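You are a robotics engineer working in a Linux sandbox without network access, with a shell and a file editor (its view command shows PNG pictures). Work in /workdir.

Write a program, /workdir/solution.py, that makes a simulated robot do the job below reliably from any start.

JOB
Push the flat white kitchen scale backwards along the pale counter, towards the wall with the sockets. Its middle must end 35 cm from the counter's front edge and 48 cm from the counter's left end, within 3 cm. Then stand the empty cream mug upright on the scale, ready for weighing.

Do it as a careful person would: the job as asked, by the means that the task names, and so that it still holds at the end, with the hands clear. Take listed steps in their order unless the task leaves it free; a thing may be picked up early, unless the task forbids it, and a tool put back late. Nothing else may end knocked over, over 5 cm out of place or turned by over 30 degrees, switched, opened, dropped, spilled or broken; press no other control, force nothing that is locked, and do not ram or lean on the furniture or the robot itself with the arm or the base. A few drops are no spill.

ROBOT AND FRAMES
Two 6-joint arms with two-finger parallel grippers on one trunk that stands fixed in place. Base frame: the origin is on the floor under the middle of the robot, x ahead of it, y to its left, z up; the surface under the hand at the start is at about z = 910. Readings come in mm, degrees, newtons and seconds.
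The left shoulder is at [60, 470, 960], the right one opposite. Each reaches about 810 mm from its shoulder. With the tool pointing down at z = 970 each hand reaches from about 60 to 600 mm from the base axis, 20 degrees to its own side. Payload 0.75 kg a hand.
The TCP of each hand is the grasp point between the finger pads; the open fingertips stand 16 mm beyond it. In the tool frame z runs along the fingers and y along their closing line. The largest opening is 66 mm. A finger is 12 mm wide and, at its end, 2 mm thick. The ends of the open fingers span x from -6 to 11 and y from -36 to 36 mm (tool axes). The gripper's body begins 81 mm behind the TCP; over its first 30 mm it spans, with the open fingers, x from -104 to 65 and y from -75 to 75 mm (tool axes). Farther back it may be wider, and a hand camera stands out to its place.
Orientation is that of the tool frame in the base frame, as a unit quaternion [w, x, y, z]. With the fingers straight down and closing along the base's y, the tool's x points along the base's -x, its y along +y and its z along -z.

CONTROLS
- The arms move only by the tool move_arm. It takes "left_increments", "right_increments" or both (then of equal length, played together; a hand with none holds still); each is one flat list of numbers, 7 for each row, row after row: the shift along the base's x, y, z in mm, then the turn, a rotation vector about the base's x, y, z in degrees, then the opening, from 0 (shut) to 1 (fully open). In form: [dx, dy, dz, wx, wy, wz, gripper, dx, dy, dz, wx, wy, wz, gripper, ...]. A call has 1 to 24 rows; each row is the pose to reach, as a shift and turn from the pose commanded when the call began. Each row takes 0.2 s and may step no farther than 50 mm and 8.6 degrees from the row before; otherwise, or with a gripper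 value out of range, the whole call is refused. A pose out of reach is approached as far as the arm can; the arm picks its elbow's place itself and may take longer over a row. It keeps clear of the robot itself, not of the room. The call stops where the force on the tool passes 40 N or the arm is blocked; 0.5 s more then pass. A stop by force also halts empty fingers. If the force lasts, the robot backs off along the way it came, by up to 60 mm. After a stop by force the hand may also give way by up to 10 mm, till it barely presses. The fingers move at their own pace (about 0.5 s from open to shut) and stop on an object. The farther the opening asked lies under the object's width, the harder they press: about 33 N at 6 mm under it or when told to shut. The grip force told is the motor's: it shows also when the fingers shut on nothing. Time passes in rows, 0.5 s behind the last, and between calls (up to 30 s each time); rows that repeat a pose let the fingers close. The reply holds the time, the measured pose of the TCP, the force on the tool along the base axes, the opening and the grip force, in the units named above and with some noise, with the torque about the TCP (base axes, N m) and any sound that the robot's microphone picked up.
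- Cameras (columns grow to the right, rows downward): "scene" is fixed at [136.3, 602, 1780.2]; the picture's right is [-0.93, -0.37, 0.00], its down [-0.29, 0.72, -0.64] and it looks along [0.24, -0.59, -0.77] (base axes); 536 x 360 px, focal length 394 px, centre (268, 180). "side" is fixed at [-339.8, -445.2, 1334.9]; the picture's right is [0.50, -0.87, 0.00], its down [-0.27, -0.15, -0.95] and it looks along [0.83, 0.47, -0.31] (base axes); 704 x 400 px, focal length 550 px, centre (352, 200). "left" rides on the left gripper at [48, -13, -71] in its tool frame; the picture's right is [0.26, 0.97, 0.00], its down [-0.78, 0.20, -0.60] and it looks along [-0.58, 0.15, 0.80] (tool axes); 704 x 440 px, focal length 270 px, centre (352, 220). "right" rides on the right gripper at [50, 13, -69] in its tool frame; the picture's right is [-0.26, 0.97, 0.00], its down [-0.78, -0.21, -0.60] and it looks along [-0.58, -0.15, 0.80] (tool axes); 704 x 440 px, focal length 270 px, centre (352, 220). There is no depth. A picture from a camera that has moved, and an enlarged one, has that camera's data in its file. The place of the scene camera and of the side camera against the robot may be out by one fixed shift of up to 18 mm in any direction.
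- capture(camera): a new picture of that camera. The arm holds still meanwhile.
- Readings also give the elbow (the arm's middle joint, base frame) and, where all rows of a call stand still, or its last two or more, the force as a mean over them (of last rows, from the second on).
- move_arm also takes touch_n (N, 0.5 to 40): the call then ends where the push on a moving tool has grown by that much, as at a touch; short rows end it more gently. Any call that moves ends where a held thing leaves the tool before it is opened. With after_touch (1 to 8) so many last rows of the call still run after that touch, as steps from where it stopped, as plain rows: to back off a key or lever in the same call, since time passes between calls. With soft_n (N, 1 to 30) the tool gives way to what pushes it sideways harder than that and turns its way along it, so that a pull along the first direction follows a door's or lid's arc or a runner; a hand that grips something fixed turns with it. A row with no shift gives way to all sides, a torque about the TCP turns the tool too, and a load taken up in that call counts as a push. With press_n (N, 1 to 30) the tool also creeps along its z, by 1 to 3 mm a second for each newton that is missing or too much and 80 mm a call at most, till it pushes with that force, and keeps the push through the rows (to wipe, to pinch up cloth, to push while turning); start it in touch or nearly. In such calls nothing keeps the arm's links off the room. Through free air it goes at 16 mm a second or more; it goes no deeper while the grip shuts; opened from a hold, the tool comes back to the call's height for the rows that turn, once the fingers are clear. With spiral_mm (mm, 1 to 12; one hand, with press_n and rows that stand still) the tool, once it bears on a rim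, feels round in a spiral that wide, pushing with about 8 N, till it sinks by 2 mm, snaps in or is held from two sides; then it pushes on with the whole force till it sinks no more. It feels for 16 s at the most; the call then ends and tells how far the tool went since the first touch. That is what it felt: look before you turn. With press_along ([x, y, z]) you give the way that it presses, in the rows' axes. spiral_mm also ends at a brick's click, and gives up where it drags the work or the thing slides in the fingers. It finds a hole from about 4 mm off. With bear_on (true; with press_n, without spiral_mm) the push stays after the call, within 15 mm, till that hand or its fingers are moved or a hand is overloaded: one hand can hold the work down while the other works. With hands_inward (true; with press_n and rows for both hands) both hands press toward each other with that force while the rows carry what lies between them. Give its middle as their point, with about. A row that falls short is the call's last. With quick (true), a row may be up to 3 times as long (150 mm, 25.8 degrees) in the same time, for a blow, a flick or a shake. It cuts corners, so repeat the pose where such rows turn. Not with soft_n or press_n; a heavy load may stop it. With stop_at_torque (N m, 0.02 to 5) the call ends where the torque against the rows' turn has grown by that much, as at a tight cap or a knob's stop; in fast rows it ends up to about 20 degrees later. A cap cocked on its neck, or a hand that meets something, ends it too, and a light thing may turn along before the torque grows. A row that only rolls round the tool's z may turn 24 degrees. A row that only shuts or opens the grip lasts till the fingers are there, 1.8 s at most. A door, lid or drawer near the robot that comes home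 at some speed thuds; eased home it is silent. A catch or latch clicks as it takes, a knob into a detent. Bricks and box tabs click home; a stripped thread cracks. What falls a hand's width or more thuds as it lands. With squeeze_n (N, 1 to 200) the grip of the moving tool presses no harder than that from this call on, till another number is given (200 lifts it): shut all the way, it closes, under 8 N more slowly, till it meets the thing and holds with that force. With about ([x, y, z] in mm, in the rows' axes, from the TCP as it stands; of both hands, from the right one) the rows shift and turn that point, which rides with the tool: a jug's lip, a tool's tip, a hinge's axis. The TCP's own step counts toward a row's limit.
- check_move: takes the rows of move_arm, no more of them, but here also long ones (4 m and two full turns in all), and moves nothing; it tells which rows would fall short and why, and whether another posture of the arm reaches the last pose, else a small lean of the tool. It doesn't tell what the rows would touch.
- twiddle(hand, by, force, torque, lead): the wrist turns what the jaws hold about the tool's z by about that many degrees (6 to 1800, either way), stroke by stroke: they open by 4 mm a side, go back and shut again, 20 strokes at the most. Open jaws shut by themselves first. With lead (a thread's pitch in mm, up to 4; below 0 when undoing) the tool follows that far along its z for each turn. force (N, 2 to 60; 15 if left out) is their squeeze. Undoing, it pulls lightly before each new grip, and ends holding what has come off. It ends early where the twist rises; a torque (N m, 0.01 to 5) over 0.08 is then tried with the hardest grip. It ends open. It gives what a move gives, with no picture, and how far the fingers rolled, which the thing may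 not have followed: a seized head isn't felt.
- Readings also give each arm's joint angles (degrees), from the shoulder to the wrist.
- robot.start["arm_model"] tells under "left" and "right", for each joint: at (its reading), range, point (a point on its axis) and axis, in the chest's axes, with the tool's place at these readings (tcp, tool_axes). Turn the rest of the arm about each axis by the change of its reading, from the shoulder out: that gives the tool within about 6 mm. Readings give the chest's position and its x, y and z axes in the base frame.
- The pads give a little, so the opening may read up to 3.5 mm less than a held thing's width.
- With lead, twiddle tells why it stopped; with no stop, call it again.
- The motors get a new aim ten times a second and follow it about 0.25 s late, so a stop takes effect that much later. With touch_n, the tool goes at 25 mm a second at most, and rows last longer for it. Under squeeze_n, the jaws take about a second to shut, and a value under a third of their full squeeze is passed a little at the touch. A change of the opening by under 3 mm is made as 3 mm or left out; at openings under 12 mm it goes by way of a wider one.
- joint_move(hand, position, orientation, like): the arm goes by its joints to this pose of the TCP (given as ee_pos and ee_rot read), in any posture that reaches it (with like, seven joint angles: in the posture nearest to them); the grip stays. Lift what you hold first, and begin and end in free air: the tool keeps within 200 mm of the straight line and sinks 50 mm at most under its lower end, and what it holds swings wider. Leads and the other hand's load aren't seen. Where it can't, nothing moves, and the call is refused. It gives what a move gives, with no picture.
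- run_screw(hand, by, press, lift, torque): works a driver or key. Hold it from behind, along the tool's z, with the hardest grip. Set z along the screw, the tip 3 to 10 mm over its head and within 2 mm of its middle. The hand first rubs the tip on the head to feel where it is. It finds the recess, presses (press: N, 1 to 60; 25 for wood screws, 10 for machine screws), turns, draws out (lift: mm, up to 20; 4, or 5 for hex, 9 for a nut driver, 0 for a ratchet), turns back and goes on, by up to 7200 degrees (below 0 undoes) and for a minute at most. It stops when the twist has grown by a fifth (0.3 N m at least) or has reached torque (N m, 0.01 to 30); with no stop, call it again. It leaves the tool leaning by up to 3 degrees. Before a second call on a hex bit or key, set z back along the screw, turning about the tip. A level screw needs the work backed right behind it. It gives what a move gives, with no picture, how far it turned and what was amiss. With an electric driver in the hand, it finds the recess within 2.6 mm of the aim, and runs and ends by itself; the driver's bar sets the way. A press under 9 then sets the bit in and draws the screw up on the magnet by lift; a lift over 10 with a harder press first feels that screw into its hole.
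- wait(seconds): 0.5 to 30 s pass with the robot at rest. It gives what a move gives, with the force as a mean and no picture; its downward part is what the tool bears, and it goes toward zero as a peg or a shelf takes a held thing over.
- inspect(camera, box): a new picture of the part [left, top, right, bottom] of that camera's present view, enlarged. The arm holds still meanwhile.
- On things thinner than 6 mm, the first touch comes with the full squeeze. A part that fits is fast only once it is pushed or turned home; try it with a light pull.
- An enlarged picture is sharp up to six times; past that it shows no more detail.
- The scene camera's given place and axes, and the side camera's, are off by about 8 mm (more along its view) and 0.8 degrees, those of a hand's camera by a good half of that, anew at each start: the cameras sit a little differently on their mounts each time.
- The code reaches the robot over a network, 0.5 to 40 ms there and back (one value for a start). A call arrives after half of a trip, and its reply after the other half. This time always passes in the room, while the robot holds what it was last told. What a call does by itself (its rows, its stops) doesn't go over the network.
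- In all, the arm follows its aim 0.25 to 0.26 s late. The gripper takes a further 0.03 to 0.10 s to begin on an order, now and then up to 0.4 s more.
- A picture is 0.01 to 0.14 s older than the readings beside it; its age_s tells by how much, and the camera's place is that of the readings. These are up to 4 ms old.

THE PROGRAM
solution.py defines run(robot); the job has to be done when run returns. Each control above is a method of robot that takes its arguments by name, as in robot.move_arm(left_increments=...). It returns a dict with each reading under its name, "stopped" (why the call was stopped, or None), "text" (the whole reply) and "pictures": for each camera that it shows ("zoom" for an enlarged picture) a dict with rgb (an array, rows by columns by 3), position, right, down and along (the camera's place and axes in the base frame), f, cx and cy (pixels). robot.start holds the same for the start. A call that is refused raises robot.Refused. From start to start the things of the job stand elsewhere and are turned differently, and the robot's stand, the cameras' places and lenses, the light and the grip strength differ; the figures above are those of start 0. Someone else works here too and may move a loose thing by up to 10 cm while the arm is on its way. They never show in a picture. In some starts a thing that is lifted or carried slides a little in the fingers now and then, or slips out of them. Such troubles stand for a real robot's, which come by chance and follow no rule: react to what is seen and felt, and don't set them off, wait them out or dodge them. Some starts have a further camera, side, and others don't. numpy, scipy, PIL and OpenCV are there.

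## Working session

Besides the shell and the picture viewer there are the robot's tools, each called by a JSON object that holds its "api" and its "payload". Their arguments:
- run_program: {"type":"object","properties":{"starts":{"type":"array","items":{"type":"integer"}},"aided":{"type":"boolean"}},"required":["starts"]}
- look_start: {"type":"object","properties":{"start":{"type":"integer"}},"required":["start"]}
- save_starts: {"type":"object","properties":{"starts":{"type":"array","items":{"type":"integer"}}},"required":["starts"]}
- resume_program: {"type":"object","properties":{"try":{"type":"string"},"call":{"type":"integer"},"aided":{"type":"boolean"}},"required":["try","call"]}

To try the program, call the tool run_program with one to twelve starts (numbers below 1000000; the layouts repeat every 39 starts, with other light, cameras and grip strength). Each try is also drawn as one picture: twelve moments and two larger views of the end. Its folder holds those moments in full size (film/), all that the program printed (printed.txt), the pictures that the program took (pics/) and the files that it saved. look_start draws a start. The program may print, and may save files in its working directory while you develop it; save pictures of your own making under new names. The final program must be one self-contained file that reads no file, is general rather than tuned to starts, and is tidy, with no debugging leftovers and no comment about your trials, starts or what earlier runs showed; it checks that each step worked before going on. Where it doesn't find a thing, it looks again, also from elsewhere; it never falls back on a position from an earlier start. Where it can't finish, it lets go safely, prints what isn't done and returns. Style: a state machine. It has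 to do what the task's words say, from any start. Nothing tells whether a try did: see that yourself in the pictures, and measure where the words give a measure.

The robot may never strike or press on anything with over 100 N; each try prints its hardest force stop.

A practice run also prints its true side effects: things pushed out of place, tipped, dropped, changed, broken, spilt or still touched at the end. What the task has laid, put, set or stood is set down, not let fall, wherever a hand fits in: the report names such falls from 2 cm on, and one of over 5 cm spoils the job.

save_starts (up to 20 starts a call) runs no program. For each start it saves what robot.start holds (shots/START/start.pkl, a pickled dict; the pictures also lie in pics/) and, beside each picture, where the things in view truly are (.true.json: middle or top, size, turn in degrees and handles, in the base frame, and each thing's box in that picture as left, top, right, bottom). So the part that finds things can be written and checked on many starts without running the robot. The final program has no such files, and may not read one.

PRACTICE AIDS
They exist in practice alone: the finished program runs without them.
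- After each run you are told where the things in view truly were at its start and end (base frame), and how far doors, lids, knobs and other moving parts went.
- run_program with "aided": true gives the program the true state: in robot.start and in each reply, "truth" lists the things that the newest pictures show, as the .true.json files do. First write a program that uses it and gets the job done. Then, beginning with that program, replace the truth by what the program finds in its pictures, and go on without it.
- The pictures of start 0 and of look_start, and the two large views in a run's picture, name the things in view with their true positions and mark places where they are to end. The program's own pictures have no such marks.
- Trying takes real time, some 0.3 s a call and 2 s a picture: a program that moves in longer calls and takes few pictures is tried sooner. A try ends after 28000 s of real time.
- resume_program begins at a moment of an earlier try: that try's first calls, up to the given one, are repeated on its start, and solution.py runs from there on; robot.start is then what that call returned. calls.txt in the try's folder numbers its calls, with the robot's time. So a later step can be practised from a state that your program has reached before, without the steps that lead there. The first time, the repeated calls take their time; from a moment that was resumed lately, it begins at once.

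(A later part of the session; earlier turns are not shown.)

```bash
cd /workdir; ls dev; wc -l dev/p*.py solution.py; cat dev/build.sh
```

```text
base.py
build.sh
data.py
ed.py
exp1.py
exp2.py
exp3.py
exp4.py
harness.py
jump.py
lag.py
m1.py
m2.py
m3.py
p1_head.py
p2_view.py
p3_scale.py
p4_corner.py
p5_mug.py
p6_arm.py
p7_plan.py
p8_job.py
show.py
t1.py
t10.py
t11.py
t12.py
t13.py
t14.py
t15.py
t16.py
t17.py
t18.py
t19.py
t2.py
t3.py
t4.py
t5.py
t6.py
t7.py
t8.py
t9.py
tile.py
tr.py
trace.py
   132 dev/p1_head.py
   138 dev/p2_view.py
   129 dev/p3_scale.py
    90 dev/p4_corner.py
   125 dev/p5_mug.py
   222 dev/p6_arm.py
   351 dev/p7_plan.py
   404 dev/p8_job.py
  1668 solution.py
  3259 total
#!/bin/bash
cd /workdir
if [ "$1" = final ]; then cat dev/p[1-8]_*.py > solution.py; else cat dev/p[1-8]_*.py dev/harness.py dev/trace.py > solution.py; fi
python3 -c "import solution" && python3 -m pyflakes solution.py 2>/dev/null | head
```

```bash
cd /workdir; cat dev/p1_head.py dev/p2_view.py dev/p3_scale.py
```

```text
"""Pushes the kitchen scale to its place on the counter, then stands the cream mug on it.

Lengths are in mm and angles in radians, in the base frame unless a name says otherwise.
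The arms' readings are a little off, so every contact is aimed from a close picture in which
the thing itself shows how the hand really stands.
"""
from collections import Counter
from dataclasses import dataclass, replace
from itertools import permutations, product

import cv2
import numpy as np
from scipy.optimize import least_squares
from scipy.spatial.transform import Rotation

rad = np.radians
UP = np.array([0.0, 0.0, 1.0])

COUNTER_Z = 910.0
COUNTER_FRONT = 275.0
LAMP_HEIGHT = 1400.0
FREE_AIR_X, FREE_AIR_Z = 520.0, COUNTER_Z + 135.0

# The front edge is rounded: its middle lies this far behind the outline that shows from above.
EDGE_ROUNDING = 6.0
GOAL_FROM_CORNER = np.array([350.0 + EDGE_ROUNDING, -480.0])
GOAL_TOLERANCE = 30.0

# The scale's own axes: x from the display to the logo, y to the left, origin in its middle.
SCALE_HALF = np.array([110.0, 85.0])
SCALE_CORNER_RADIUS = 20.0
SCALE_Z = COUNTER_Z + 18.0
DISPLAY, DISPLAY_HALF = np.array([-86.0, 0.0]), np.array([12.0, 30.0])
BUTTON, BUTTON_RADIUS = np.array([-86.0, -55.0]), 8.8
LOGO, LOGO_HALF = np.array([92.0, 0.0]), np.array([3.0, 20.5])

MUG_RADIUS, MUG_WALL, MUG_HEIGHT, HANDLE_REACH = 39.0, 4.0, 95.0, 77.0
MUG_DEPTH = 89.0

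# Corners of the open finger on the tool's +y side: back root, back tip, front tip, front root.
FINGER = np.array([[18.0, 63.0, -42.0], [8.4, 33.0, 16.0], [-2.0, 33.0, 16.0], [-23.0, 38.5, -42.0]])
FULL_OPENING = 66.0

# How far a hand's camera may be from its reading: in height, and tilted about x and y.
CAMERA_SLACK = np.array([5.0, rad(3), rad(3)])


# ---------------------------------------------------------------- geometry

def turn(axis, angle):
    """Rotation matrices about the x (0), y (1) or z (2) axis."""
    angle = np.asarray(angle, float)
    i, j = (axis + 1) % 3, (axis + 2) % 3
    m = np.zeros(angle.shape + (3, 3))
    m[..., axis, axis] = 1.0
    m[..., i, i] = m[..., j, j] = np.cos(angle)
    m[..., j, i], m[..., i, j] = np.sin(angle), -np.sin(angle)
    return m


def rotation(vector):
    return Rotation.from_rotvec(vector).as_matrix()


def rotation_vector(matrix):
    return Rotation.from_matrix(matrix).as_rotvec()


def wrap(angle):
    return (angle + np.pi) % (2 * np.pi) - np.pi


def norm(v):
    return np.linalg.norm(v, axis=-1)


def unit(v):
    return v / np.maximum(norm(v), 1e-9)[..., None]


def direction(angle):
    return np.stack([np.cos(angle), np.sin(angle)], -1)


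def bearing(v):
    return np.arctan2(v[..., 1], v[..., 0])


def at_height(xy, z):
    xy = np.asarray(xy, float)
    return np.stack(np.broadcast_arrays(xy[..., 0], xy[..., 1], z), -1)


def grid(*axes):
    return np.stack(np.meshgrid(*axes, indexing="ij"), -1)


def span(half, step):
    count = int(round(half / step))
    return np.arange(-count, count + 1) * float(step)


@dataclass
class Place:
    """A position and a heading on the counter."""
    xy: np.ndarray
    yaw: float = 0.0

    def outward(self, local):
        return self.xy + np.asarray(local) @ turn(2, self.yaw)[:2, :2].T

    def inward(self, xy):
        return (np.asarray(xy) - self.xy) @ turn(2, self.yaw)[:2, :2]


@dataclass
class Mug(Place):
    """A standing mug: its axis, the bearing of its handle (None if unknown) and its rim's height."""
    rim: float = COUNTER_Z + MUG_HEIGHT

    def distance(self, points):
        above = points[..., 2] - self.rim
        body = np.hypot(np.maximum(norm(points[..., :2] - self.xy) - MUG_RADIUS, 0), np.maximum(above, 0))
        return np.minimum(body, self.handle_distance(points))

    def handle_distance(self, points):
        if self.yaw is None:
            level = norm(points[..., :2] - self.xy) - HANDLE_REACH
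        else:
            local = self.inward(points[..., :2])
            level = np.hypot(local[..., 0] - np.clip(local[..., 0], MUG_RADIUS, HANDLE_REACH - 6), local[..., 1]) - 6
        return np.hypot(np.maximum(level, 0), np.maximum(points[..., 2] - self.rim + 8, 0))

# ---------------------------------------------------------------- pictures

@dataclass
class View:
    """A picture with its camera. tone is the logarithm of the colours, which evens out the light;
    free is one where the picture may be used; pivot is the TCP, about which the camera's errors turn it."""
    tone: np.ndarray
    position: np.ndarray
    pivot: np.ndarray
    axes: np.ndarray
    focal: float
    centre: np.ndarray
    free: np.ndarray

    @classmethod
    def of(cls, picture):
        tone = np.log(np.asarray(picture["rgb"], np.float32) + 10.0)
        axes = np.array([picture["right"], picture["down"], picture["along"]], float).T
        position = np.array(picture["position"], float)
        return cls(tone, position, position, rotation(rotation_vector(axes)), picture["f"],
                   np.array([picture["cx"], picture["cy"]]) - 0.5, np.ones(tone.shape[:2], np.float32))

    def corrected(self, shift, twist):
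        turned, pivot = rotation(twist), self.pivot + shift
        return replace(self, position=pivot + turned @ (self.position - self.pivot), pivot=pivot, axes=turned @ self.axes)

    def project(self, points):
        local = (points - self.position) @ self.axes
        return self.centre + self.focal * local[..., :2] / np.maximum(local[..., 2:], 1e-3)

    def sees(self, points):
        return pick(self.free, self.project(points)) > 0.99

    def tones(self, points):
        return pick(self.tone, self.project(points))[self.sees(points)]

    def outline(self, points):
        return cv2.convexHull(np.clip(self.project(points.reshape(-1, 3)), -2e4, 2e4).astype(np.int32))

    def without(self, points):
        """The view with what lies within these points left out."""
        return replace(self, free=cv2.fillConvexPoly(self.free.copy(), self.outline(points), 0))

    def pixel_size(self, point):
        return float((point - self.position) @ self.axes[:, 2]) / self.focal


def pick(image, pixels):
    """The image's values at these pixels, zero outside it."""
    flat = np.clip(pixels, -1e4, 1e4).reshape(-1, 2).astype(np.float32)
    rows = np.pad(flat, ((0, -len(flat) % 1024), (0, 0))).reshape(-1, 1024, 2)
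    values = cv2.remap(image, rows, None, cv2.INTER_LINEAR)
    return values.reshape((-1,) + image.shape[2:])[:len(flat)].reshape(pixels.shape[:-1] + image.shape[2:])


def blur(image, sigma):
    return cv2.GaussianBlur(image, (0, 0), sigma)


def grey(tone):
    return tone.mean(-1)


def green(tone):
    return tone[..., 1] - (tone[..., 0] + tone[..., 2]) / 2


def yellow(tone):
    return (tone[..., 0] + tone[..., 1]) / 2 - tone[..., 2]


def peak_offset(before, peak, after):
    """Where a parabola through three samples peaks, from the middle one."""
    return np.clip(0.5 * (after - before) / np.maximum(2 * peak - before - after, 1e-9), -0.5, 0.5)


def across(view, points, tangents):
    """Pixels of points on a contour and the contour's normals in the picture."""
    pixels = view.project(points)
    along = unit(view.project(points + 0.5 * tangents) - pixels)
    return pixels, np.stack([along[..., 1], -along[..., 0]], -1)


def steps(image, pixels, normals, width=1.0):
    return pick(image, pixels + width * normals) - pick(image, pixels - width * normals)


def nearest_edges(response, pixels, normals, reach):
    """Where the response peaks along each normal, within reach pixels, and how strongly."""
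    offsets = span(reach + 0.5, 0.5)
    values = response(pixels[:, None] + offsets[:, None] * normals[:, None], normals[:, None])
    best = 1 + np.argmax((values * np.exp(-0.5 * (offsets / reach) ** 2))[:, 1:-1], 1)
    before, peak, after = (values[np.arange(len(best)), best + k] for k in (-1, 0, 1))
    return pixels + (offsets[best] + 0.5 * peak_offset(before, peak, after))[:, None] * normals, peak


def find_glare(view):
    """The lamp's mirror image, far under the counter, from the dazzling spot that it makes on it; or None."""
    cells = at_height(grid(COUNTER_FRONT + np.arange(0, 400, 4.0), view.position[1] + span(300, 4)), COUNTER_Z)
    brightness = blur(pick(view.tone.min(-1), view.project(cells)) * view.sees(cells), 2.0)
    spot = cells[np.unravel_index(np.argmax(brightness), brightness.shape)]
    if brightness.max() < max(np.log(235), np.median(brightness[view.sees(cells)]) + 0.2):
        return None
    return spot + (spot - view.position) * LAMP_HEIGHT / (view.position[2] - COUNTER_Z)


def finger_contour():
    """Points and tangents on the fingers' outlines near their tips, the finger to their right."""
    points, tangents = [], []
    for side in (1, -1):
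        root, back, front, toe = FINGER * [1, side, 1]
        for a, b, reach in ((back, root, 0.5), (front, back, 0.8), (front, toe, 0.4)):
            sense = -side if b is toe else side
            for share in np.linspace(0.2 if b is back else 0.04, reach, 9):
                points.append(a + share * (b - a))
                tangents.append(sense * unit(b - a))
    return np.array(points), np.array(tangents)


def mount_shift(view):
    """How far a hand's camera (a view in tool axes) is off its mount, from the open fingers; or None."""
    image = grey(blur(view.tone, 1.0))
    points, tangents = finger_contour()
    shifts = grid(span(14, 1.25), span(12, 1.25), span(16, 2)).reshape(-1, 3)
    pixels, normals = across(view, points - shifts[:, None], tangents)
    score = np.minimum(steps(image, pixels, normals, 3.5), 0.6).mean(1)
    shift = shifts[np.argmax(score)]
    for reach in (4, 2):
        pixels, normals = across(view, points - shift, tangents)
        edges, strength = nearest_edges(lambda p, n: steps(image, p, n), pixels, normals, reach)
        weight = np.clip(strength / 0.3, 0, 1)
        fit = least_squares(lambda s: weight * ((view.project(points - s) - edges) * normals).sum(1),
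                            shift, loss="cauchy")
        shift = fit.x
    agree = ((strength > 0.2) & (np.abs(fit.fun) < 1.5)).reshape(6, -1).mean(1)
    return shift if agree.min() > 0.5 and agree.mean() > 0.8 else None



# ---------------------------------------------------------------- finding the scale

def scale_outline(count=48, margin=0.0):
    ring = direction((np.arange(count) + 0.5) * 2 * np.pi / count)
    return np.sign(ring) * (SCALE_HALF - SCALE_CORNER_RADIUS) + (SCALE_CORNER_RADIUS + margin) * ring


def scale_print(local, softness):
    """How dark and how green the scale's top is at these points of it."""
    def box(middle, half):
        return np.prod(1 / (1 + np.exp(np.clip((np.abs(local - middle) - half) / softness, -30, 30))), -1)

    def disc(middle, radius):
        return 1 / (1 + np.exp(np.clip((norm(local - middle) - radius) / softness, -30, 30)))

    display, digits = box(DISPLAY, DISPLAY_HALF), box(DISPLAY, [7.0, 15.0])
    dark = (0.35 * display + 0.4 * digits + 1.2 * disc(BUTTON, BUTTON_RADIUS) - 0.5 * disc(BUTTON, 3.5)
            + 0.35 * box(LOGO, LOGO_HALF))
    return dark.astype(np.float32), display.astype(np.float32)


def correlate(image, template):
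    return cv2.matchTemplate(np.ascontiguousarray(image, np.float32), template, cv2.TM_CCOEFF_NORMED)


def scale_candidates(view, around, reach):
    """Likely places of the scale with their scores, by its green display with the dark button beside it."""
    step, middle = 2.5, DISPLAY + [0.0, -17.0]
    smooth = blur(view.tone, 0.7)
    cells = around + grid(span(reach[0], step), span(reach[1], step))
    pixels = view.project(at_height(cells, SCALE_Z))
    free = (pick(view.free, pixels) > 0.99).astype(np.float32)
    greenness = green(pick(smooth, pixels)) * free
    greenness = free * (blur(greenness, 3) / (blur(free, 3) + 1e-3) - blur(greenness, 16) / (blur(free, 16) + 1e-3))
    peaks = np.argwhere((greenness == cv2.dilate(greenness, np.ones((15, 15)))) & (greenness > 0.005))
    dark, display = scale_print(middle + grid(span(17.5, step), span(55, step)), 1.0)
    window = middle + grid(span(17.5 + 10, step), span(55 + 25, step)) - DISPLAY
    yaws = rad(np.arange(-180, 180, 6))
    found = []
    for peak in sorted(map(tuple, peaks), key=lambda p: -greenness[p])[:25]:
        points = cells[peak] + np.einsum("kij,abj->kabi", turn(2, yaws)[:, :2, :2], window)
        tones = pick(smooth, view.project(at_height(points, SCALE_Z)))
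        scores = np.array([correlate(-grey(t), dark) + correlate(green(t), display) for t in tones]) / 2
        k, i, j = np.unravel_index(np.argmax(scores), scores.shape)
        offset = (np.array([i, j]) - (np.array(scores.shape[1:]) - 1) / 2) * step
        found.append((scores[k, i, j], Place(Place(cells[peak], yaws[k]).outward(offset - DISPLAY), yaws[k])))
    return sorted(found, key=lambda f: -f[0])


# Marks on the scale's top: middle, height, half size of the patch round it, blur for matching.
SCALE_MARKS = {"left end": (DISPLAY + [0, 28], SCALE_Z, (17, 9), 1.0),
               "right end": (DISPLAY - [0, 26], SCALE_Z, (17, 7.5), 1.0),
               "button": (BUTTON, SCALE_Z + 1.8, (13, 13), 1.0),
               "logo": (LOGO, SCALE_Z, (9, 30), 2.0)}


def mark_point(scale, name):
    return at_height(scale.outward(SCALE_MARKS[name][0]), SCALE_MARKS[name][1])


def match_mark(view, scale, name, reach):
    """The point at which one of the scale's marks shows, within reach mm of its expected place; or None."""
    middle, height, half, smoothing = SCALE_MARKS[name]
    step, size = 0.5, view.pixel_size(mark_point(scale, name))
    window = middle + grid(span(half[0] + reach, step), span(half[1] + reach, step))
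    pixels = view.project(at_height(scale.outward(window), height))
    dark, _ = scale_print(middle + grid(span(half[0], step), span(half[1], step)), max(0.35, 0.55 * size))
    scores = correlate(blur(-grey(pick(view.tone, pixels)), smoothing), dark)
    covered = (pick(view.free, pixels) < 0.99).astype(np.float32)
    scores[cv2.matchTemplate(covered, np.ones_like(dark), cv2.TM_CCORR) > 0.5] = -1
    i, j = np.unravel_index(np.argmax(scores), scores.shape)
    if not (0 < i < len(scores) - 1 and 0 < j < len(scores[0]) - 1 and scores[i, j] > 0.6):
        return None
    cell = np.array([i + peak_offset(*scores[i - 1:i + 2, j]), j + peak_offset(*scores[i, j - 1:j + 2])])
    return at_height(scale.outward(middle + (cell - (np.array(scores.shape) - 1) / 2) * step), height)


def scale_drift(view, scale, reach):
    """How far the scale's button, or else its green display, lies from where it should.

    None if it isn't within reach of there; zero if the picture doesn't cover that place."""
    button = match_mark(view, scale, "button", reach)
    if button is not None:
        return (button - mark_point(scale, "button"))[:2]
    patch, offsets = grid(span(DISPLAY_HALF[0] + 5, 1), span(DISPLAY_HALF[1] + 5, 1)), grid(span(reach, 1), span(reach, 1))
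    window = DISPLAY + grid(span(DISPLAY_HALF[0] + 5 + reach, 1), span(DISPLAY_HALF[1] + 5 + reach, 1))
    pixels = view.project(at_height(scale.outward(window), SCALE_Z))
    free = (pick(view.free, pixels) > 0.99).astype(np.float32)
    tint = green(pick(blur(view.tone, 1.0), pixels)) * free
    inside = (np.abs(patch) <= DISPLAY_HALF).all(-1).astype(np.float32)
    (within, covered), (around, rim) = ([cv2.matchTemplate(image, part, cv2.TM_CCORR) for image in (tint, free)]
                                        for part in (inside, 1 - inside))
    if covered[reach, reach] < 0.55 * inside.sum():
        return np.zeros(2)
    score = within / np.maximum(covered, 0.5 * inside.sum()) - around / np.maximum(rim, 1)
    offset = offsets[np.unravel_index(np.argmax(score), score.shape)]
    return scale.outward(offset) - scale.xy if score.max() > 0.015 and np.abs(offset).max() < reach else None


def mark_errors(view, scale, marks):
    noise = 0.2 + 0.1 / abs(view.pixel_size(at_height(scale.xy, SCALE_Z)))
    return np.concatenate([view.project(mark_point(scale, name)) - pixel for name, pixel in marks.items()]) / noise


def fit_scale(view, scale):
    """Refines the scale's place and the camera's height and tilt together.

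    Gives the corrected view, the place and the pixels of the marks that were found; or None."""
    def unpack(p):
        return view.corrected(p[3] * UP, [p[4], p[5], 0.0]), Place(p[:2], p[2])

    p = np.array([*scale.xy, scale.yaw, 0.0, 0.0, 0.0])
    for reaches in ((9, 9, 9, 0), (3, 3, 3, 22), (2, 2, 2, 3)):
        points = {name: match_mark(*unpack(p), name, reach) for name, reach in zip(SCALE_MARKS, reaches) if reach}
        marks = {name: unpack(p)[0].project(point) for name, point in points.items() if point is not None}
        if len(marks) < 2:
            return None
        fit = least_squares(lambda p: np.concatenate([mark_errors(*unpack(p), marks), p[3:] / CAMERA_SLACK]),
                            p, x_scale=[1, 1, 0.01, 1, 0.01, 0.01])
        p = fit.x
    return (*unpack(p), marks) if len(marks) > 2 and fit.cost < 15 else None


def find_scale(view, around, reach):
    """The best fit of the scale in a hand's picture, or None."""
    fits = [fit_scale(view, place) for score, place in scale_candidates(view, around, reach)[:3] if score > 0.4]
    return max(filter(None, fits), key=lambda fit: len(fit[2]), default=None)
```

```bash
cd /workdir; cat dev/p4_corner.py dev/p5_mug.py dev/p6_arm.py
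```

```text
# ---------------------------------------------------------------- finding the counter's corner

def edge_contrast(smooth, pixels, normals):
    """The change of colour across a contour; soft shading counts for little."""
    return steps(smooth, pixels, normals, 1.6) - 0.15 * steps(smooth, pixels, normals, 6.0)


def edge_map(view, smooth, frame, xs, ys, axis):
    """For points of the counter's plane: how surely an edge along one of the frame's axes passes there,
    with plain counter inside it, and whether the point is in sight."""
    pixels, normals = across(view, at_height(frame.outward(grid(xs, ys)), COUNTER_Z), turn(2, frame.yaw)[:, axis])
    seen = (pick(view.free, pixels + 6 * normals) > 0.99) & (pick(view.free, pixels - 14 * normals) > 0.99)
    change, inside = (norm(cv2.blur(step * seen[..., None], (1, 5) if axis == 0 else (5, 1))) for step in
                      (edge_contrast(smooth, pixels, normals), steps(smooth, pixels - 9 * normals, normals, 4.5)))
    return np.clip((change - 0.025) / 0.05, 0, 1) * np.clip((0.2 - inside) / 0.1, 0, 1) * seen, seen


def share(sure, seen, axis, least):
    return sure.sum(axis) / np.maximum(seen.sum(axis), least)


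def find_front(view, smooth, scale):
    """A point and the heading of the counter's front edge: the first long edge in front of the scale."""
    xs, ys, yaws = np.arange(-500.0, -20.0, 2.0), np.arange(-150.0, 400.0, 5.0), rad(span(10, 0.5))
    lines = np.array([share(*edge_map(view, smooth, Place(scale.xy, yaw), xs, ys, 1), 1, 40) for yaw in yaws])
    strong = np.flatnonzero(lines.max(0) > max(0.6, 0.75 * lines.max()))
    if not len(strong):
        return None
    near = slice(max(strong[-1] - 9, 0), strong[-1] + 1)
    k, i = np.unravel_index(np.argmax(blur(lines, 1.0)[:, near]), lines[:, near].shape)
    return Place(Place(scale.xy, yaws[k]).outward([xs[near][i], 0.0]), yaws[k])


def find_corner(view, smooth, front, mugs):
    """Where the front edge ends, to the left of the mugs, and another edge runs back from it; or None."""
    ys = np.arange(150.0, 900.0, 2.0)
    sure, seen = edge_map(view, smooth, front, span(8, 2), ys, 1)
    runs, known = sure.max(0) * seen.all(0), seen.all(0)
    before = np.array([share(runs[max(j - 45, 0):j], known[max(j - 45, 0):j], 0, 20) for j in range(len(ys))])
    after = np.array([share(runs[j + 5:j + 85], known[j + 5:j + 85], 0, 25) for j in range(len(ys))])
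    ends = share(*edge_map(view, smooth, front, np.arange(15.0, 200.0, 5.0), ys, 0), 0, 16)
    score = blur((ends + 0.5 * before - 0.5 * after)[None], 1.0)[0]
    score[ys < max((front.inward(mug.xy)[1] + 15 for mug in mugs), default=0)] = 0
    return Place(front.outward([0.0, ys[np.argmax(score)]]), front.yaw) if score.max() > 0.85 else None


def measure_counter(read, view, scale, marks, mugs):
    """Fits the scale, the counter's two edges and the camera together; the robot faces the counter squarely.

    read is the view as it was taken, view the one corrected by the scale's marks.
    Gives the view, the scale, the corner and how many mm the scale's distance from it may be off; or None."""
    tilt = np.array([view.pivot[2] - read.pivot[2], *rotation_vector(view.axes @ read.axes.T)[:2]])
    view = view.without(at_height(scale.outward(scale_outline(margin=8)), [[COUNTER_Z], [SCALE_Z]]))
    for mug in mugs:
        view = view.without(mug_body(mug))
    smooth = blur(view.tone, 0.8)
    front = find_front(view, smooth, scale)
    corner = front and find_corner(view, smooth, front, mugs)
    if corner is None:
        return None
    local = np.concatenate([grid([0.0], -np.arange(15.0, 700.0, 8.0))[0], grid(np.arange(20.0, 260.0, 5.0), [0.0])[:, 0]])
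    on_front = local[:, 0] == 0
    tangents = np.where(on_front[:, None], [0.0, 1.0, 0.0], [1.0, 0.0, 0.0])

    def unpack(p):
        return view.corrected(p[5] * UP, [p[6], p[7], 0.0]).corrected(0.0, p[8] * UP), Place(p[:2], p[2]), p[3:5]

    def errors(p):
        seen, place, xy = unpack(p)
        misses = weight * ((seen.project(at_height(xy + local, COUNTER_Z)) - edges) * normals).sum(1)
        return np.concatenate([0.5 * np.arctan(misses), mark_errors(seen, place, marks), (p[5:8] + tilt) / CAMERA_SLACK])

    squared = Place(view.pivot[:2], corner.yaw)
    p = np.array([*squared.xy + squared.inward(scale.xy), scale.yaw - corner.yaw,
                  *squared.xy + squared.inward(corner.xy), 0.0, 0.0, 0.0, -corner.yaw])
    for reach in (4, 2):
        pixels, normals = across(unpack(p)[0], at_height(p[3:5] + local, COUNTER_Z), tangents)
        edges, strength = nearest_edges(lambda q, n: norm(edge_contrast(smooth, q, n)), pixels, normals, reach)
        free = pick(view.free, pixels + 5 * normals) * pick(view.free, pixels - 5 * normals) > 0.99
        weight = np.clip((strength - 0.03) / 0.06, 0, 1) * free
        fit = least_squares(errors, p, x_scale=[1, 1, 0.01, 1, 1, 1, 0.01, 0.01, 0.01])
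        p = fit.x
    good = (weight > 0.3) & (np.abs(fit.fun[:len(local)]) < 0.4)
    if any(good[part].sum() < max(least, 0.5 * free[part].sum()) for part, least in ((on_front, 20), (~on_front, 10))):
        return None
    spread = np.linalg.inv(fit.jac.T @ fit.jac)
    seen, place, xy = unpack(p)
    return replace(seen, free=read.free), place, xy, np.sqrt(np.trace(spread[:2, :2] + spread[3:5, 3:5] - 2 * spread[:2, 3:5]))


# ---------------------------------------------------------------- finding the mugs

RING = direction(np.arange(48) * 2 * np.pi / 48)


def rim_candidates(view, around, reach, height):
    """Middles of circles as wide as a mug's rim at this height, the roundest first."""
    step = 1.5
    cells = around + grid(span(reach[0] + 45, step), span(reach[1] + 45, step))
    pixels = view.project(at_height(cells, height))
    free = cv2.erode((pick(view.free, pixels) > 0.99).astype(np.float32), np.ones((5, 5)))
    dx, dy = np.gradient(blur(pick(view.tone, pixels), 1.0), axis=(0, 1))
    weight = free / ((dx ** 2 + dy ** 2).sum(-1) + 0.02 ** 2)
    offsets = grid(span(45, step), span(45, step))
    band = np.exp(-0.5 * ((norm(offsets) - MUG_RADIUS + MUG_WALL / 2) / 2.5) ** 2)
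    band, twice = band / band.sum(), 2 * bearing(offsets)
    score = (cv2.filter2D((dx ** 2 - dy ** 2).sum(-1) * weight, -1, band * np.cos(twice))
             + cv2.filter2D((2 * dx * dy).sum(-1) * weight, -1, band * np.sin(twice)))
    score /= np.maximum(cv2.filter2D(free, -1, band), 0.6)
    peaks = np.argwhere((score == cv2.dilate(score, np.ones((15, 15)))) & (score > 0.15))
    return sorted(((score[tuple(p)], cells[tuple(p)]) for p in peaks), key=lambda c: -c[0])[:8]


def mug_body(mug):
    return at_height(mug.xy + (MUG_RADIUS + 2) * RING, [[mug.rim], [mug.rim - MUG_HEIGHT]])


def counter_tones(view, mug):
    points = at_height(mug.xy + np.concatenate([r * RING for r in (55, 80, 105, 130, 155)]), COUNTER_Z)
    return view.without(mug_body(mug)).tones(points[points[:, 0] > COUNTER_FRONT + 15])


def mug_kind(view, mug):
    """Tells "cream" from "other" mugs by their colours against the counter's; None if it is no mug."""
    around = counter_tones(view, mug)
    inside = view.tones(at_height(mug.xy + np.concatenate([r * RING for r in (24, 28, 32)]), mug.rim))
    outside = view.tones(at_height(mug.xy + MUG_RADIUS * RING, [[mug.rim - 4], [mug.rim - 25], [mug.rim - 50]]))
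    if min(len(around), len(inside), len(outside)) < 20:
        return None
    creamy = np.percentile(yellow(inside), 25) - np.median(yellow(around))
    bluish = np.median(yellow(around)) - np.percentile(yellow(outside), 8)
    if creamy > 0.06 and bluish < 0.07:
        return "cream"
    return "other" if creamy > -0.08 and bluish > 0.13 and np.median(grey(inside)) < np.median(grey(around)) else None


def find_handle(view, mug, sign):
    """The bearing of a handle that is more (sign 1) or less (-1) yellow than what lies beside it; or None."""
    angles = rad(np.arange(0, 360, 3))
    arc = np.array([[48, 12], [54, 13], [60, 16], [66, 23], [70, 33], [71, 45]])
    local = arc[:, None, :1] * [1, 0] + np.array([0, 13, -13])[:, None] * [0, 1]
    points = at_height(mug.xy + np.einsum("kij,abj->kabi", turn(2, angles)[:, :2, :2], local), mug.rim - arc[:, 1:])
    tint = sign * pick(yellow(blur(view.tone, 1.0)), view.project(points))
    seen = view.without(mug_body(mug)).sees(points).all(-1)
    ridge = tint[..., 0] - (tint[..., 1:].max(-1) + tint[..., 1:].mean(-1)) / 2
    score = blur(np.tile(share(np.clip(ridge, -0.2, 0.2) * seen, seen, 1, 4), 3)[None], 1.5)[0, len(angles):-len(angles)]
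    best = np.argmax(score)
    elsewhere = np.abs(wrap(angles - angles[best])) > rad(25)
    clear = score[best] > max(0.03, 2.2 * score[elsewhere].max()) and (seen.sum(1) >= 3).mean() > 0.6
    return wrap(angles[best]) if clear else None


def mug_contour(eye, mug):
    """Points and tangents of the edges that a mug shows to an eye, and which of them lie inside it.

    The tangents run so that the mug's middle is on the same side of all of them."""
    radial, tangents = at_height(RING, 0.0), at_height(RING @ [[0, -1], [1, 0]], 0.0)
    lip = at_height(mug.xy, mug.rim - MUG_WALL / 2) + (MUG_RADIUS - MUG_WALL / 2) * radial
    near_side = ((eye - lip) * radial).sum(1) > 0
    lip = lip + np.where(near_side, -1, 1)[:, None] * MUG_WALL / 2 * unit(np.cross(eye - lip, tangents))
    floor = at_height(mug.xy + (MUG_RADIUS - MUG_WALL) * RING, mug.rim - MUG_DEPTH)
    crossing = floor + (eye - floor) * MUG_DEPTH / (eye[2] - floor[0, 2])
    in_sight = norm(crossing[:, :2] - mug.xy) < MUG_RADIUS - 2.5 * MUG_WALL
    parts = [(lip, tangents, near_side), (floor[in_sight], tangents[in_sight], np.ones(in_sight.sum(), bool))]
    offset = eye[:2] - mug.xy
    if norm(offset) > 2 * MUG_RADIUS:
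        for side in (1, -1):
            flank = mug.xy + MUG_RADIUS * direction(bearing(offset) + side * np.arccos(MUG_RADIUS / norm(offset)))
            parts.append((at_height(flank, mug.rim - np.arange(10.0, 80.0, 7.0)), np.tile(-side * UP, (10, 1)), np.zeros(10, bool)))
    return map(np.concatenate, zip(*parts))


def fit_mug(view, mug):
    """Refines a mug's place and the camera's height and tilt together. Gives view and mug, or None."""
    def unpack(p):
        return view.corrected(p[2] * UP, [p[3], p[4], 0.0]), replace(mug, xy=p[:2])

    def response(pixels, normals):
        return np.where(inner[:, None], 0.5 * steps(grey(smooth), pixels, normals, 1.2), -steps(creaminess, pixels, normals, 1.2))

    def errors(p):
        misses = ((unpack(p)[0].project(points + at_height(p[:2] - now.xy, 0.0)) - edges) * normals).sum(1)
        return np.concatenate([np.arctan(weight * misses / (0.6 + 0.4 / size)), p[2:] / CAMERA_SLACK])

    size = view.pixel_size(at_height(mug.xy, mug.rim))
    smooth = blur(view.tone, max(0.8, 0.6 / size))
    creaminess = np.tanh((yellow(smooth) - np.median(yellow(counter_tones(view, mug))) - 0.06) / 0.06) * 0.06
    p = np.array([*mug.xy, 0.0, 0.0, 0.0])
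    for reach in (6.0, 4.0, 2.0):
        seen, now = unpack(p)
        points, tangents, inner = mug_contour(seen.position, now)
        pixels, normals = across(seen, points, tangents)
        edges, strength = nearest_edges(response, pixels, normals, max(reach / size, 2.0))
        free = pick(view.free, pixels + 3 * normals) * pick(view.free, pixels - 3 * normals) > 0.99
        weight = np.clip(strength / 0.04, 0, 1) * free
        fit = least_squares(errors, p, x_scale=[1, 1, 1, 0.01, 0.01])
        p = fit.x
    good = ((weight > 0.4) & (np.abs(fit.fun[:len(weight)]) < 0.7))[:len(RING)]
    return unpack(p) if good.sum() > max(18, 0.6 * free[:len(RING)].sum()) else None


def find_mugs(view, scale, around, reach):
    """The standing mugs in a picture, as pairs of kind and mug, the clearest first."""
    found = []
    for score, xy in rim_candidates(view, around, reach, COUNTER_Z + MUG_HEIGHT):
        mug = Mug(xy, None)
        if scale is not None and (np.abs(scale.inward(xy)) < SCALE_HALF).all():
            score, xy = (rim_candidates(view, xy, (10, 10), SCALE_Z + MUG_HEIGHT) or [(0.0, xy)])[0]
            mug = Mug(xy, None, SCALE_Z + MUG_HEIGHT)
        kind = mug_kind(view, mug) if score > 0.5 else None
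        if kind and all(norm(mug.xy - other.xy) > 1.7 * MUG_RADIUS for _, other in found):
            found.append((kind, replace(mug, yaw=find_handle(view, mug, 1 if kind == "cream" else -1))))
    return found

# ---------------------------------------------------------------- the arms

def tool_axes(heading, tilt):
    """Fingers closing level, pointing along the heading and leaning by tilt from straight down."""
    return turn(2, heading) @ turn(1, np.pi - np.asarray(tilt, float))


def box_edges(low, high, spacing=14.0):
    corners = grid(*zip(low, high)).reshape(-1, 3)
    return np.unique(np.concatenate([np.linspace(a, b, 2 + int(norm(b - a) / spacing))
                                     for a in corners for b in corners if (a < b).sum() == 1 and (a <= b).all()]), axis=0)


def finger_points(opening):
    tip, root = box_edges([-2, 0, 16], [9, 2, 17]), box_edges([-25, 6, -43], [29, 29, -42], 60)
    points = np.concatenate([np.linspace(tip, root, 5).reshape(-1, 3), box_edges([-20, 7, -76], [20, 29, -60], 60)])
    points = points + [0, opening / 2, 0]
    return np.concatenate([points, points * [1, -1, 1]])


def body_points(camera):
    return np.concatenate([box_edges([-20, -76, -100], [22, 76, -78], 20), box_edges(camera - 12, camera + 12, 30),
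                           box_edges([-104, -22, -135], [-30, 22, -92], 40), box_edges([-30, -30, -215], [30, 30, -130], 90)])


def placed(points, position, axes):
    """Points given in tool axes, for each of the tool's poses."""
    return np.asarray(position)[..., None, :] + points @ np.swapaxes(axes, -1, -2)


def between(first, last, step):
    """Poses on the straight way from one pose to another, at most step mm and step / 6 degrees apart."""
    shift, twist = last[0] - first[0], rotation_vector(last[1] @ first[1].T)
    count = int(np.ceil(max(norm(shift) / step, norm(twist) / rad(step / 6), 1)))
    return [(first[0] + k / count * shift, rotation(k / count * twist) @ first[1]) for k in range(1, count + 1)]


class Arm:
    """One arm's geometry and state. Joints: waist, shoulder, elbow, forearm roll, wrist pitch, wrist roll.

    Its joints are those of the motors. Its poses are the true ones as far as they are known:
    the readings, shifted and twisted by what pictures and touches have shown."""

    def __init__(self, name, start):
        model = start["arm_model"][name]
        points = np.array(model["point"]) + start["chest position"]
        upper = points[3] - points[1]
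        self.name, self.side = name, 1 if name == "left" else -1
        self.shoulder = points[1]
        self.upper, self.fore = norm(upper), norm(points[5] - points[3])
        self.hand = norm(np.array(model["tcp"]) - model["point"][5])
        self.crank = np.arccos(upper[2] / self.upper) * np.sign(upper[0]) - rad(model["at"][1])
        self.limits = rad(np.delete(model["range"], 2, 0))
        self.limits[4, 0] = rad(10)
        self.shift, self.twist = np.zeros(3), np.eye(3)
        self.lag, self.sag = np.zeros((2, 6))
        self.opening, self.calibrated = FULL_OPENING, False
        self.read(start)
        self.aim, self.heading_for = self.reading, self.joints
        camera = View.of(start["pictures"][name])
        self.camera = replace(camera, position=(camera.position - self.position) @ self.axes, axes=self.axes.T @ camera.axes)
        self.body = body_points(self.camera.position)
        self.view(start["pictures"][name])

    def read(self, reply):
        w, x, y, z = reply[self.name + "_ee_rot"]
        self.reading = np.array(reply[self.name + "_ee_pos"], float), Rotation.from_quat([x, y, z, w]).as_matrix()
        self.width = reply[self.name + "_width"]
        self.position, self.axes = self.as_true(*self.reading)
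        self.joints = self.solve(self.position, self.axes)[0]

    def as_true(self, position, axes):
        return position + self.shift, self.twist @ axes

    def as_read(self, position, axes):
        return position - self.shift, self.twist.T @ axes

    def view(self, picture):
        """A picture of this hand's camera, placed by the arm's pose. The first good one sets the camera's mount."""
        camera = replace(self.camera, tone=View.of(picture).tone)
        shift = None if self.calibrated or self.width < FULL_OPENING - 2 else mount_shift(camera)
        if shift is not None:
            self.camera, self.calibrated = replace(camera, position=camera.position + shift), True
        return replace(camera, position=self.position + self.axes @ self.camera.position, axes=self.axes @ camera.axes,
                       pivot=self.position, free=self.free_picture(self.width, 3 if self.calibrated else 20))

    def trust(self, view):
        """Takes the hand's true pose from a view of the present pose that was corrected by what it shows."""
        axes = view.axes @ self.camera.axes.T
        self.correct(view.position - axes @ self.camera.position, axes)

    def correct(self, position, axes):
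        self.position, self.axes = position, axes
        self.shift, self.twist = position - self.reading[0], axes @ self.reading[1].T

    def holds(self):
        return self.opening == 0 and 1.5 < self.width < 3 * MUG_WALL

    def hull(self, opening=FULL_OPENING):
        return np.concatenate([finger_points(opening), self.body])

    def wrist(self, position, axes):
        position, axes = self.as_read(position, axes)
        return position - self.hand * axes[..., 2]

    def arm_joints(self, wrist):
        """The first three joints for a place of the wrist, and the reach left over there."""
        d = wrist - self.shoulder
        full = self.upper + self.fore
        length = np.clip(norm(d), 60.0, full - 0.1)
        inner = np.arccos((self.upper ** 2 + length ** 2 - self.fore ** 2) / (2 * self.upper * length))
        bend = np.arccos((length ** 2 - self.upper ** 2 - self.fore ** 2) / (2 * self.upper * self.fore))
        lean = np.arctan2(norm(d[..., :2]), d[..., 2]) - inner
        return np.stack([bearing(d), lean - self.crank, bend + self.crank], -1), full - norm(d)

    def solve(self, position, axes):
        """Joints for tool poses, and the room they leave: mm of reach or degrees to a joint's end."""
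        first, spare = self.arm_joints(self.wrist(position, axes))
        m = np.swapaxes(turn(2, first[..., 0]) @ turn(1, first[..., 1] + first[..., 2]), -1, -2) @ self.twist.T @ axes
        last = np.stack([np.arctan2(m[..., 1, 2], m[..., 0, 2]), np.arccos(np.clip(m[..., 2, 2], -1, 1)),
                         np.arctan2(m[..., 2, 1], -m[..., 2, 0])], -1)
        joints = np.concatenate([first, last], -1)
        ends = np.degrees(np.minimum(joints - self.limits[:, 0], self.limits[:, 1] - joints).min(-1))
        return joints, np.minimum(spare, 3 * ends)

    def pose(self, joints):
        q = np.moveaxis(joints, -1, 0)
        waist = turn(2, q[0])
        fore = waist @ turn(1, q[1] + q[2])
        axes = fore @ turn(2, q[3]) @ turn(1, q[4]) @ turn(2, q[5])
        elbow = self.shoulder + self.upper * (waist @ turn(1, q[1] + self.crank))[..., 2]
        return self.as_true(elbow + self.fore * fore[..., 2] + self.hand * axes[..., 2], axes)

    def line(self, position, axes, step=25.0):
        """Joints along a straight way to a pose."""
        return np.array([self.solve(*pose)[0] for pose in between(self.pose(self.heading_for), (position, axes), step)])

    def swing(self, position, axes):
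        """Joints along a way to a pose on which the hand stays in the free air over the counter's front."""
        share = np.linspace(0, 1, 200)[:, None]
        wrist = (1 - share) * self.wrist(self.position, self.axes) + share * self.wrist(position, axes)
        joints = self.joints + share * (self.solve(position, axes)[0] - self.joints)
        joints[:, :3] = self.arm_joints(wrist)[0]
        hull = placed(self.hull(), *self.pose(joints))
        for axis, sense, excess in ((2, 1, FREE_AIR_Z - hull[..., 2].min(1)), (0, -1, hull[..., 0].max(1) - FREE_AIR_X)):
            allowed = (1 - share[:, 0]) * max(excess[0], 0) + share[:, 0] * max(excess[-1], 0)
            wrist[:, axis] += sense * np.maximum(excess - allowed, 0)
        joints[:, :3] = self.arm_joints(wrist)[0]
        places, turns = self.pose(joints)
        effort = np.maximum(norm(np.diff(places, axis=0)) / 36, norm(rotation_vector(turns[1:] @ turns[:-1].swapaxes(1, 2))) / rad(6))
        effort = np.concatenate([[0], np.cumsum(effort + 1e-9)])
        count = int(np.ceil(effort[-1])) + 1
        marks = np.minimum(np.arange(1, count + 1) - 0.5, count - 1) / (count - 1) * effort[-1]
        return np.stack([np.interp(marks, effort, column) for column in joints.T], -1)

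    def play(self, joints):
        """By how much friction holds each joint back; in the shoulder it grows with the arm's stretch."""
        stretch = self.upper * np.sin(joints[1] + self.crank) + self.fore * np.sin(joints[1] + joints[2])
        return rad([0.2, np.interp(stretch, [150, 560], [0.55, 1.2]), 0.55, 0.15, 0.2, 0.15])

    def aims(self, path):
        """The poses to command for a path, each joint led by its sag and by the play that friction leaves."""
        aims = [self.aim]
        for joints in path:
            self.lag = np.clip(self.lag + 8 * (joints - self.heading_for), -self.play(joints), self.play(joints))
            aims += between(aims[-1], self.as_read(*self.pose(joints + self.lag + self.sag)), 48.0)
            self.heading_for = joints
        return aims[1:]

    def rows(self, aims):
        """The flat rows of one move_arm call."""
        (origin, origin_axes), self.aim = self.aim, aims[-1]
        return [float(number) for position, axes in aims for number in
                (*(position - origin), *np.degrees(rotation_vector(axes @ origin_axes.T)), self.opening / FULL_OPENING)]

    def learn_sag(self):
        """Takes what the arm stands off its command now as the lead that it needs from here on."""
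        self.sag = self.solve(*self.as_true(*self.aim))[0] - self.joints - self.lag
        self.heading_for = self.joints

    def halt(self):
        """After a stop the robot holds the arm where it stands."""
        self.aim, self.heading_for = self.reading, self.joints

    def free_picture(self, opening, slack):
        """One where the camera's picture isn't covered by the fingers."""
        free = np.ones(self.camera.free.shape, np.uint8)
        for side in (1, -1):
            finger = FINGER + [0, (opening - FULL_OPENING) / 2, 0]
            points = np.concatenate([finger, finger[[0, 0, 3, 3]] + [[4, 0, -4], [0, 0, -25], [-2, 0, -6], [5, 0, -50]]])
            cv2.fillConvexPoly(free, self.camera.outline(points * [1, side, 1]), 0)
        return cv2.erode(free, np.ones((2 * slack + 1,) * 2, np.uint8)).astype(np.float32)

    def margins(self, positions, axes, points):
        """By how many degrees these points would lie clear of the fingers and the picture's border, for each pose."""
        camera = self.camera
        free = np.pad(self.free_picture(self.width, 0)[1:-1, 1:-1], 1).astype(np.uint8)
        pixels = camera.project((points - positions[:, None]) @ axes)
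        stretch = (1 + (norm(pixels - camera.centre) / camera.focal) ** 2) ** 0.8
        return np.degrees(pick(cv2.distanceTransform(free, cv2.DIST_L2, 3), pixels) / camera.focal / stretch)

    def easy(self, positions, axes):
        """Those of the poses that the arm takes with ease."""
        joints, spare = self.solve(positions, axes)
        keep = (spare > 15) & (np.abs(joints[:, 3]) < rad(100)) & (np.abs(joints[:, 5]) < rad(160))
        return positions[keep], axes[keep]

    def lookouts(self, target, low, high, count=200000):
        """Poses with the camera in a box, looking more or less at the target."""
        random = np.random.default_rng(0)
        eyes = random.uniform(low, high, (count, 3))
        along = unit(unit(target - eyes) + random.normal(0, 0.25, (count, 3)))
        right = unit(np.cross(along, at_height(direction(random.uniform(-np.pi, np.pi, count)), 0.0)))
        axes = np.stack([right, np.cross(along, right), along], -1) @ self.camera.axes.T
        return self.easy(eyes - axes @ self.camera.position, axes)

    def poses_over(self, position, axes, low, high, count=20000):
        """Poses over a given one by low to high mm, turned only a little against it."""
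        random = np.random.default_rng(0)
        return self.easy(position + random.uniform([-120, -120, low], [120, 120, high], (count, 3)),
                         rotation(random.normal(0, rad(9), (count, 3))) @ axes)
```

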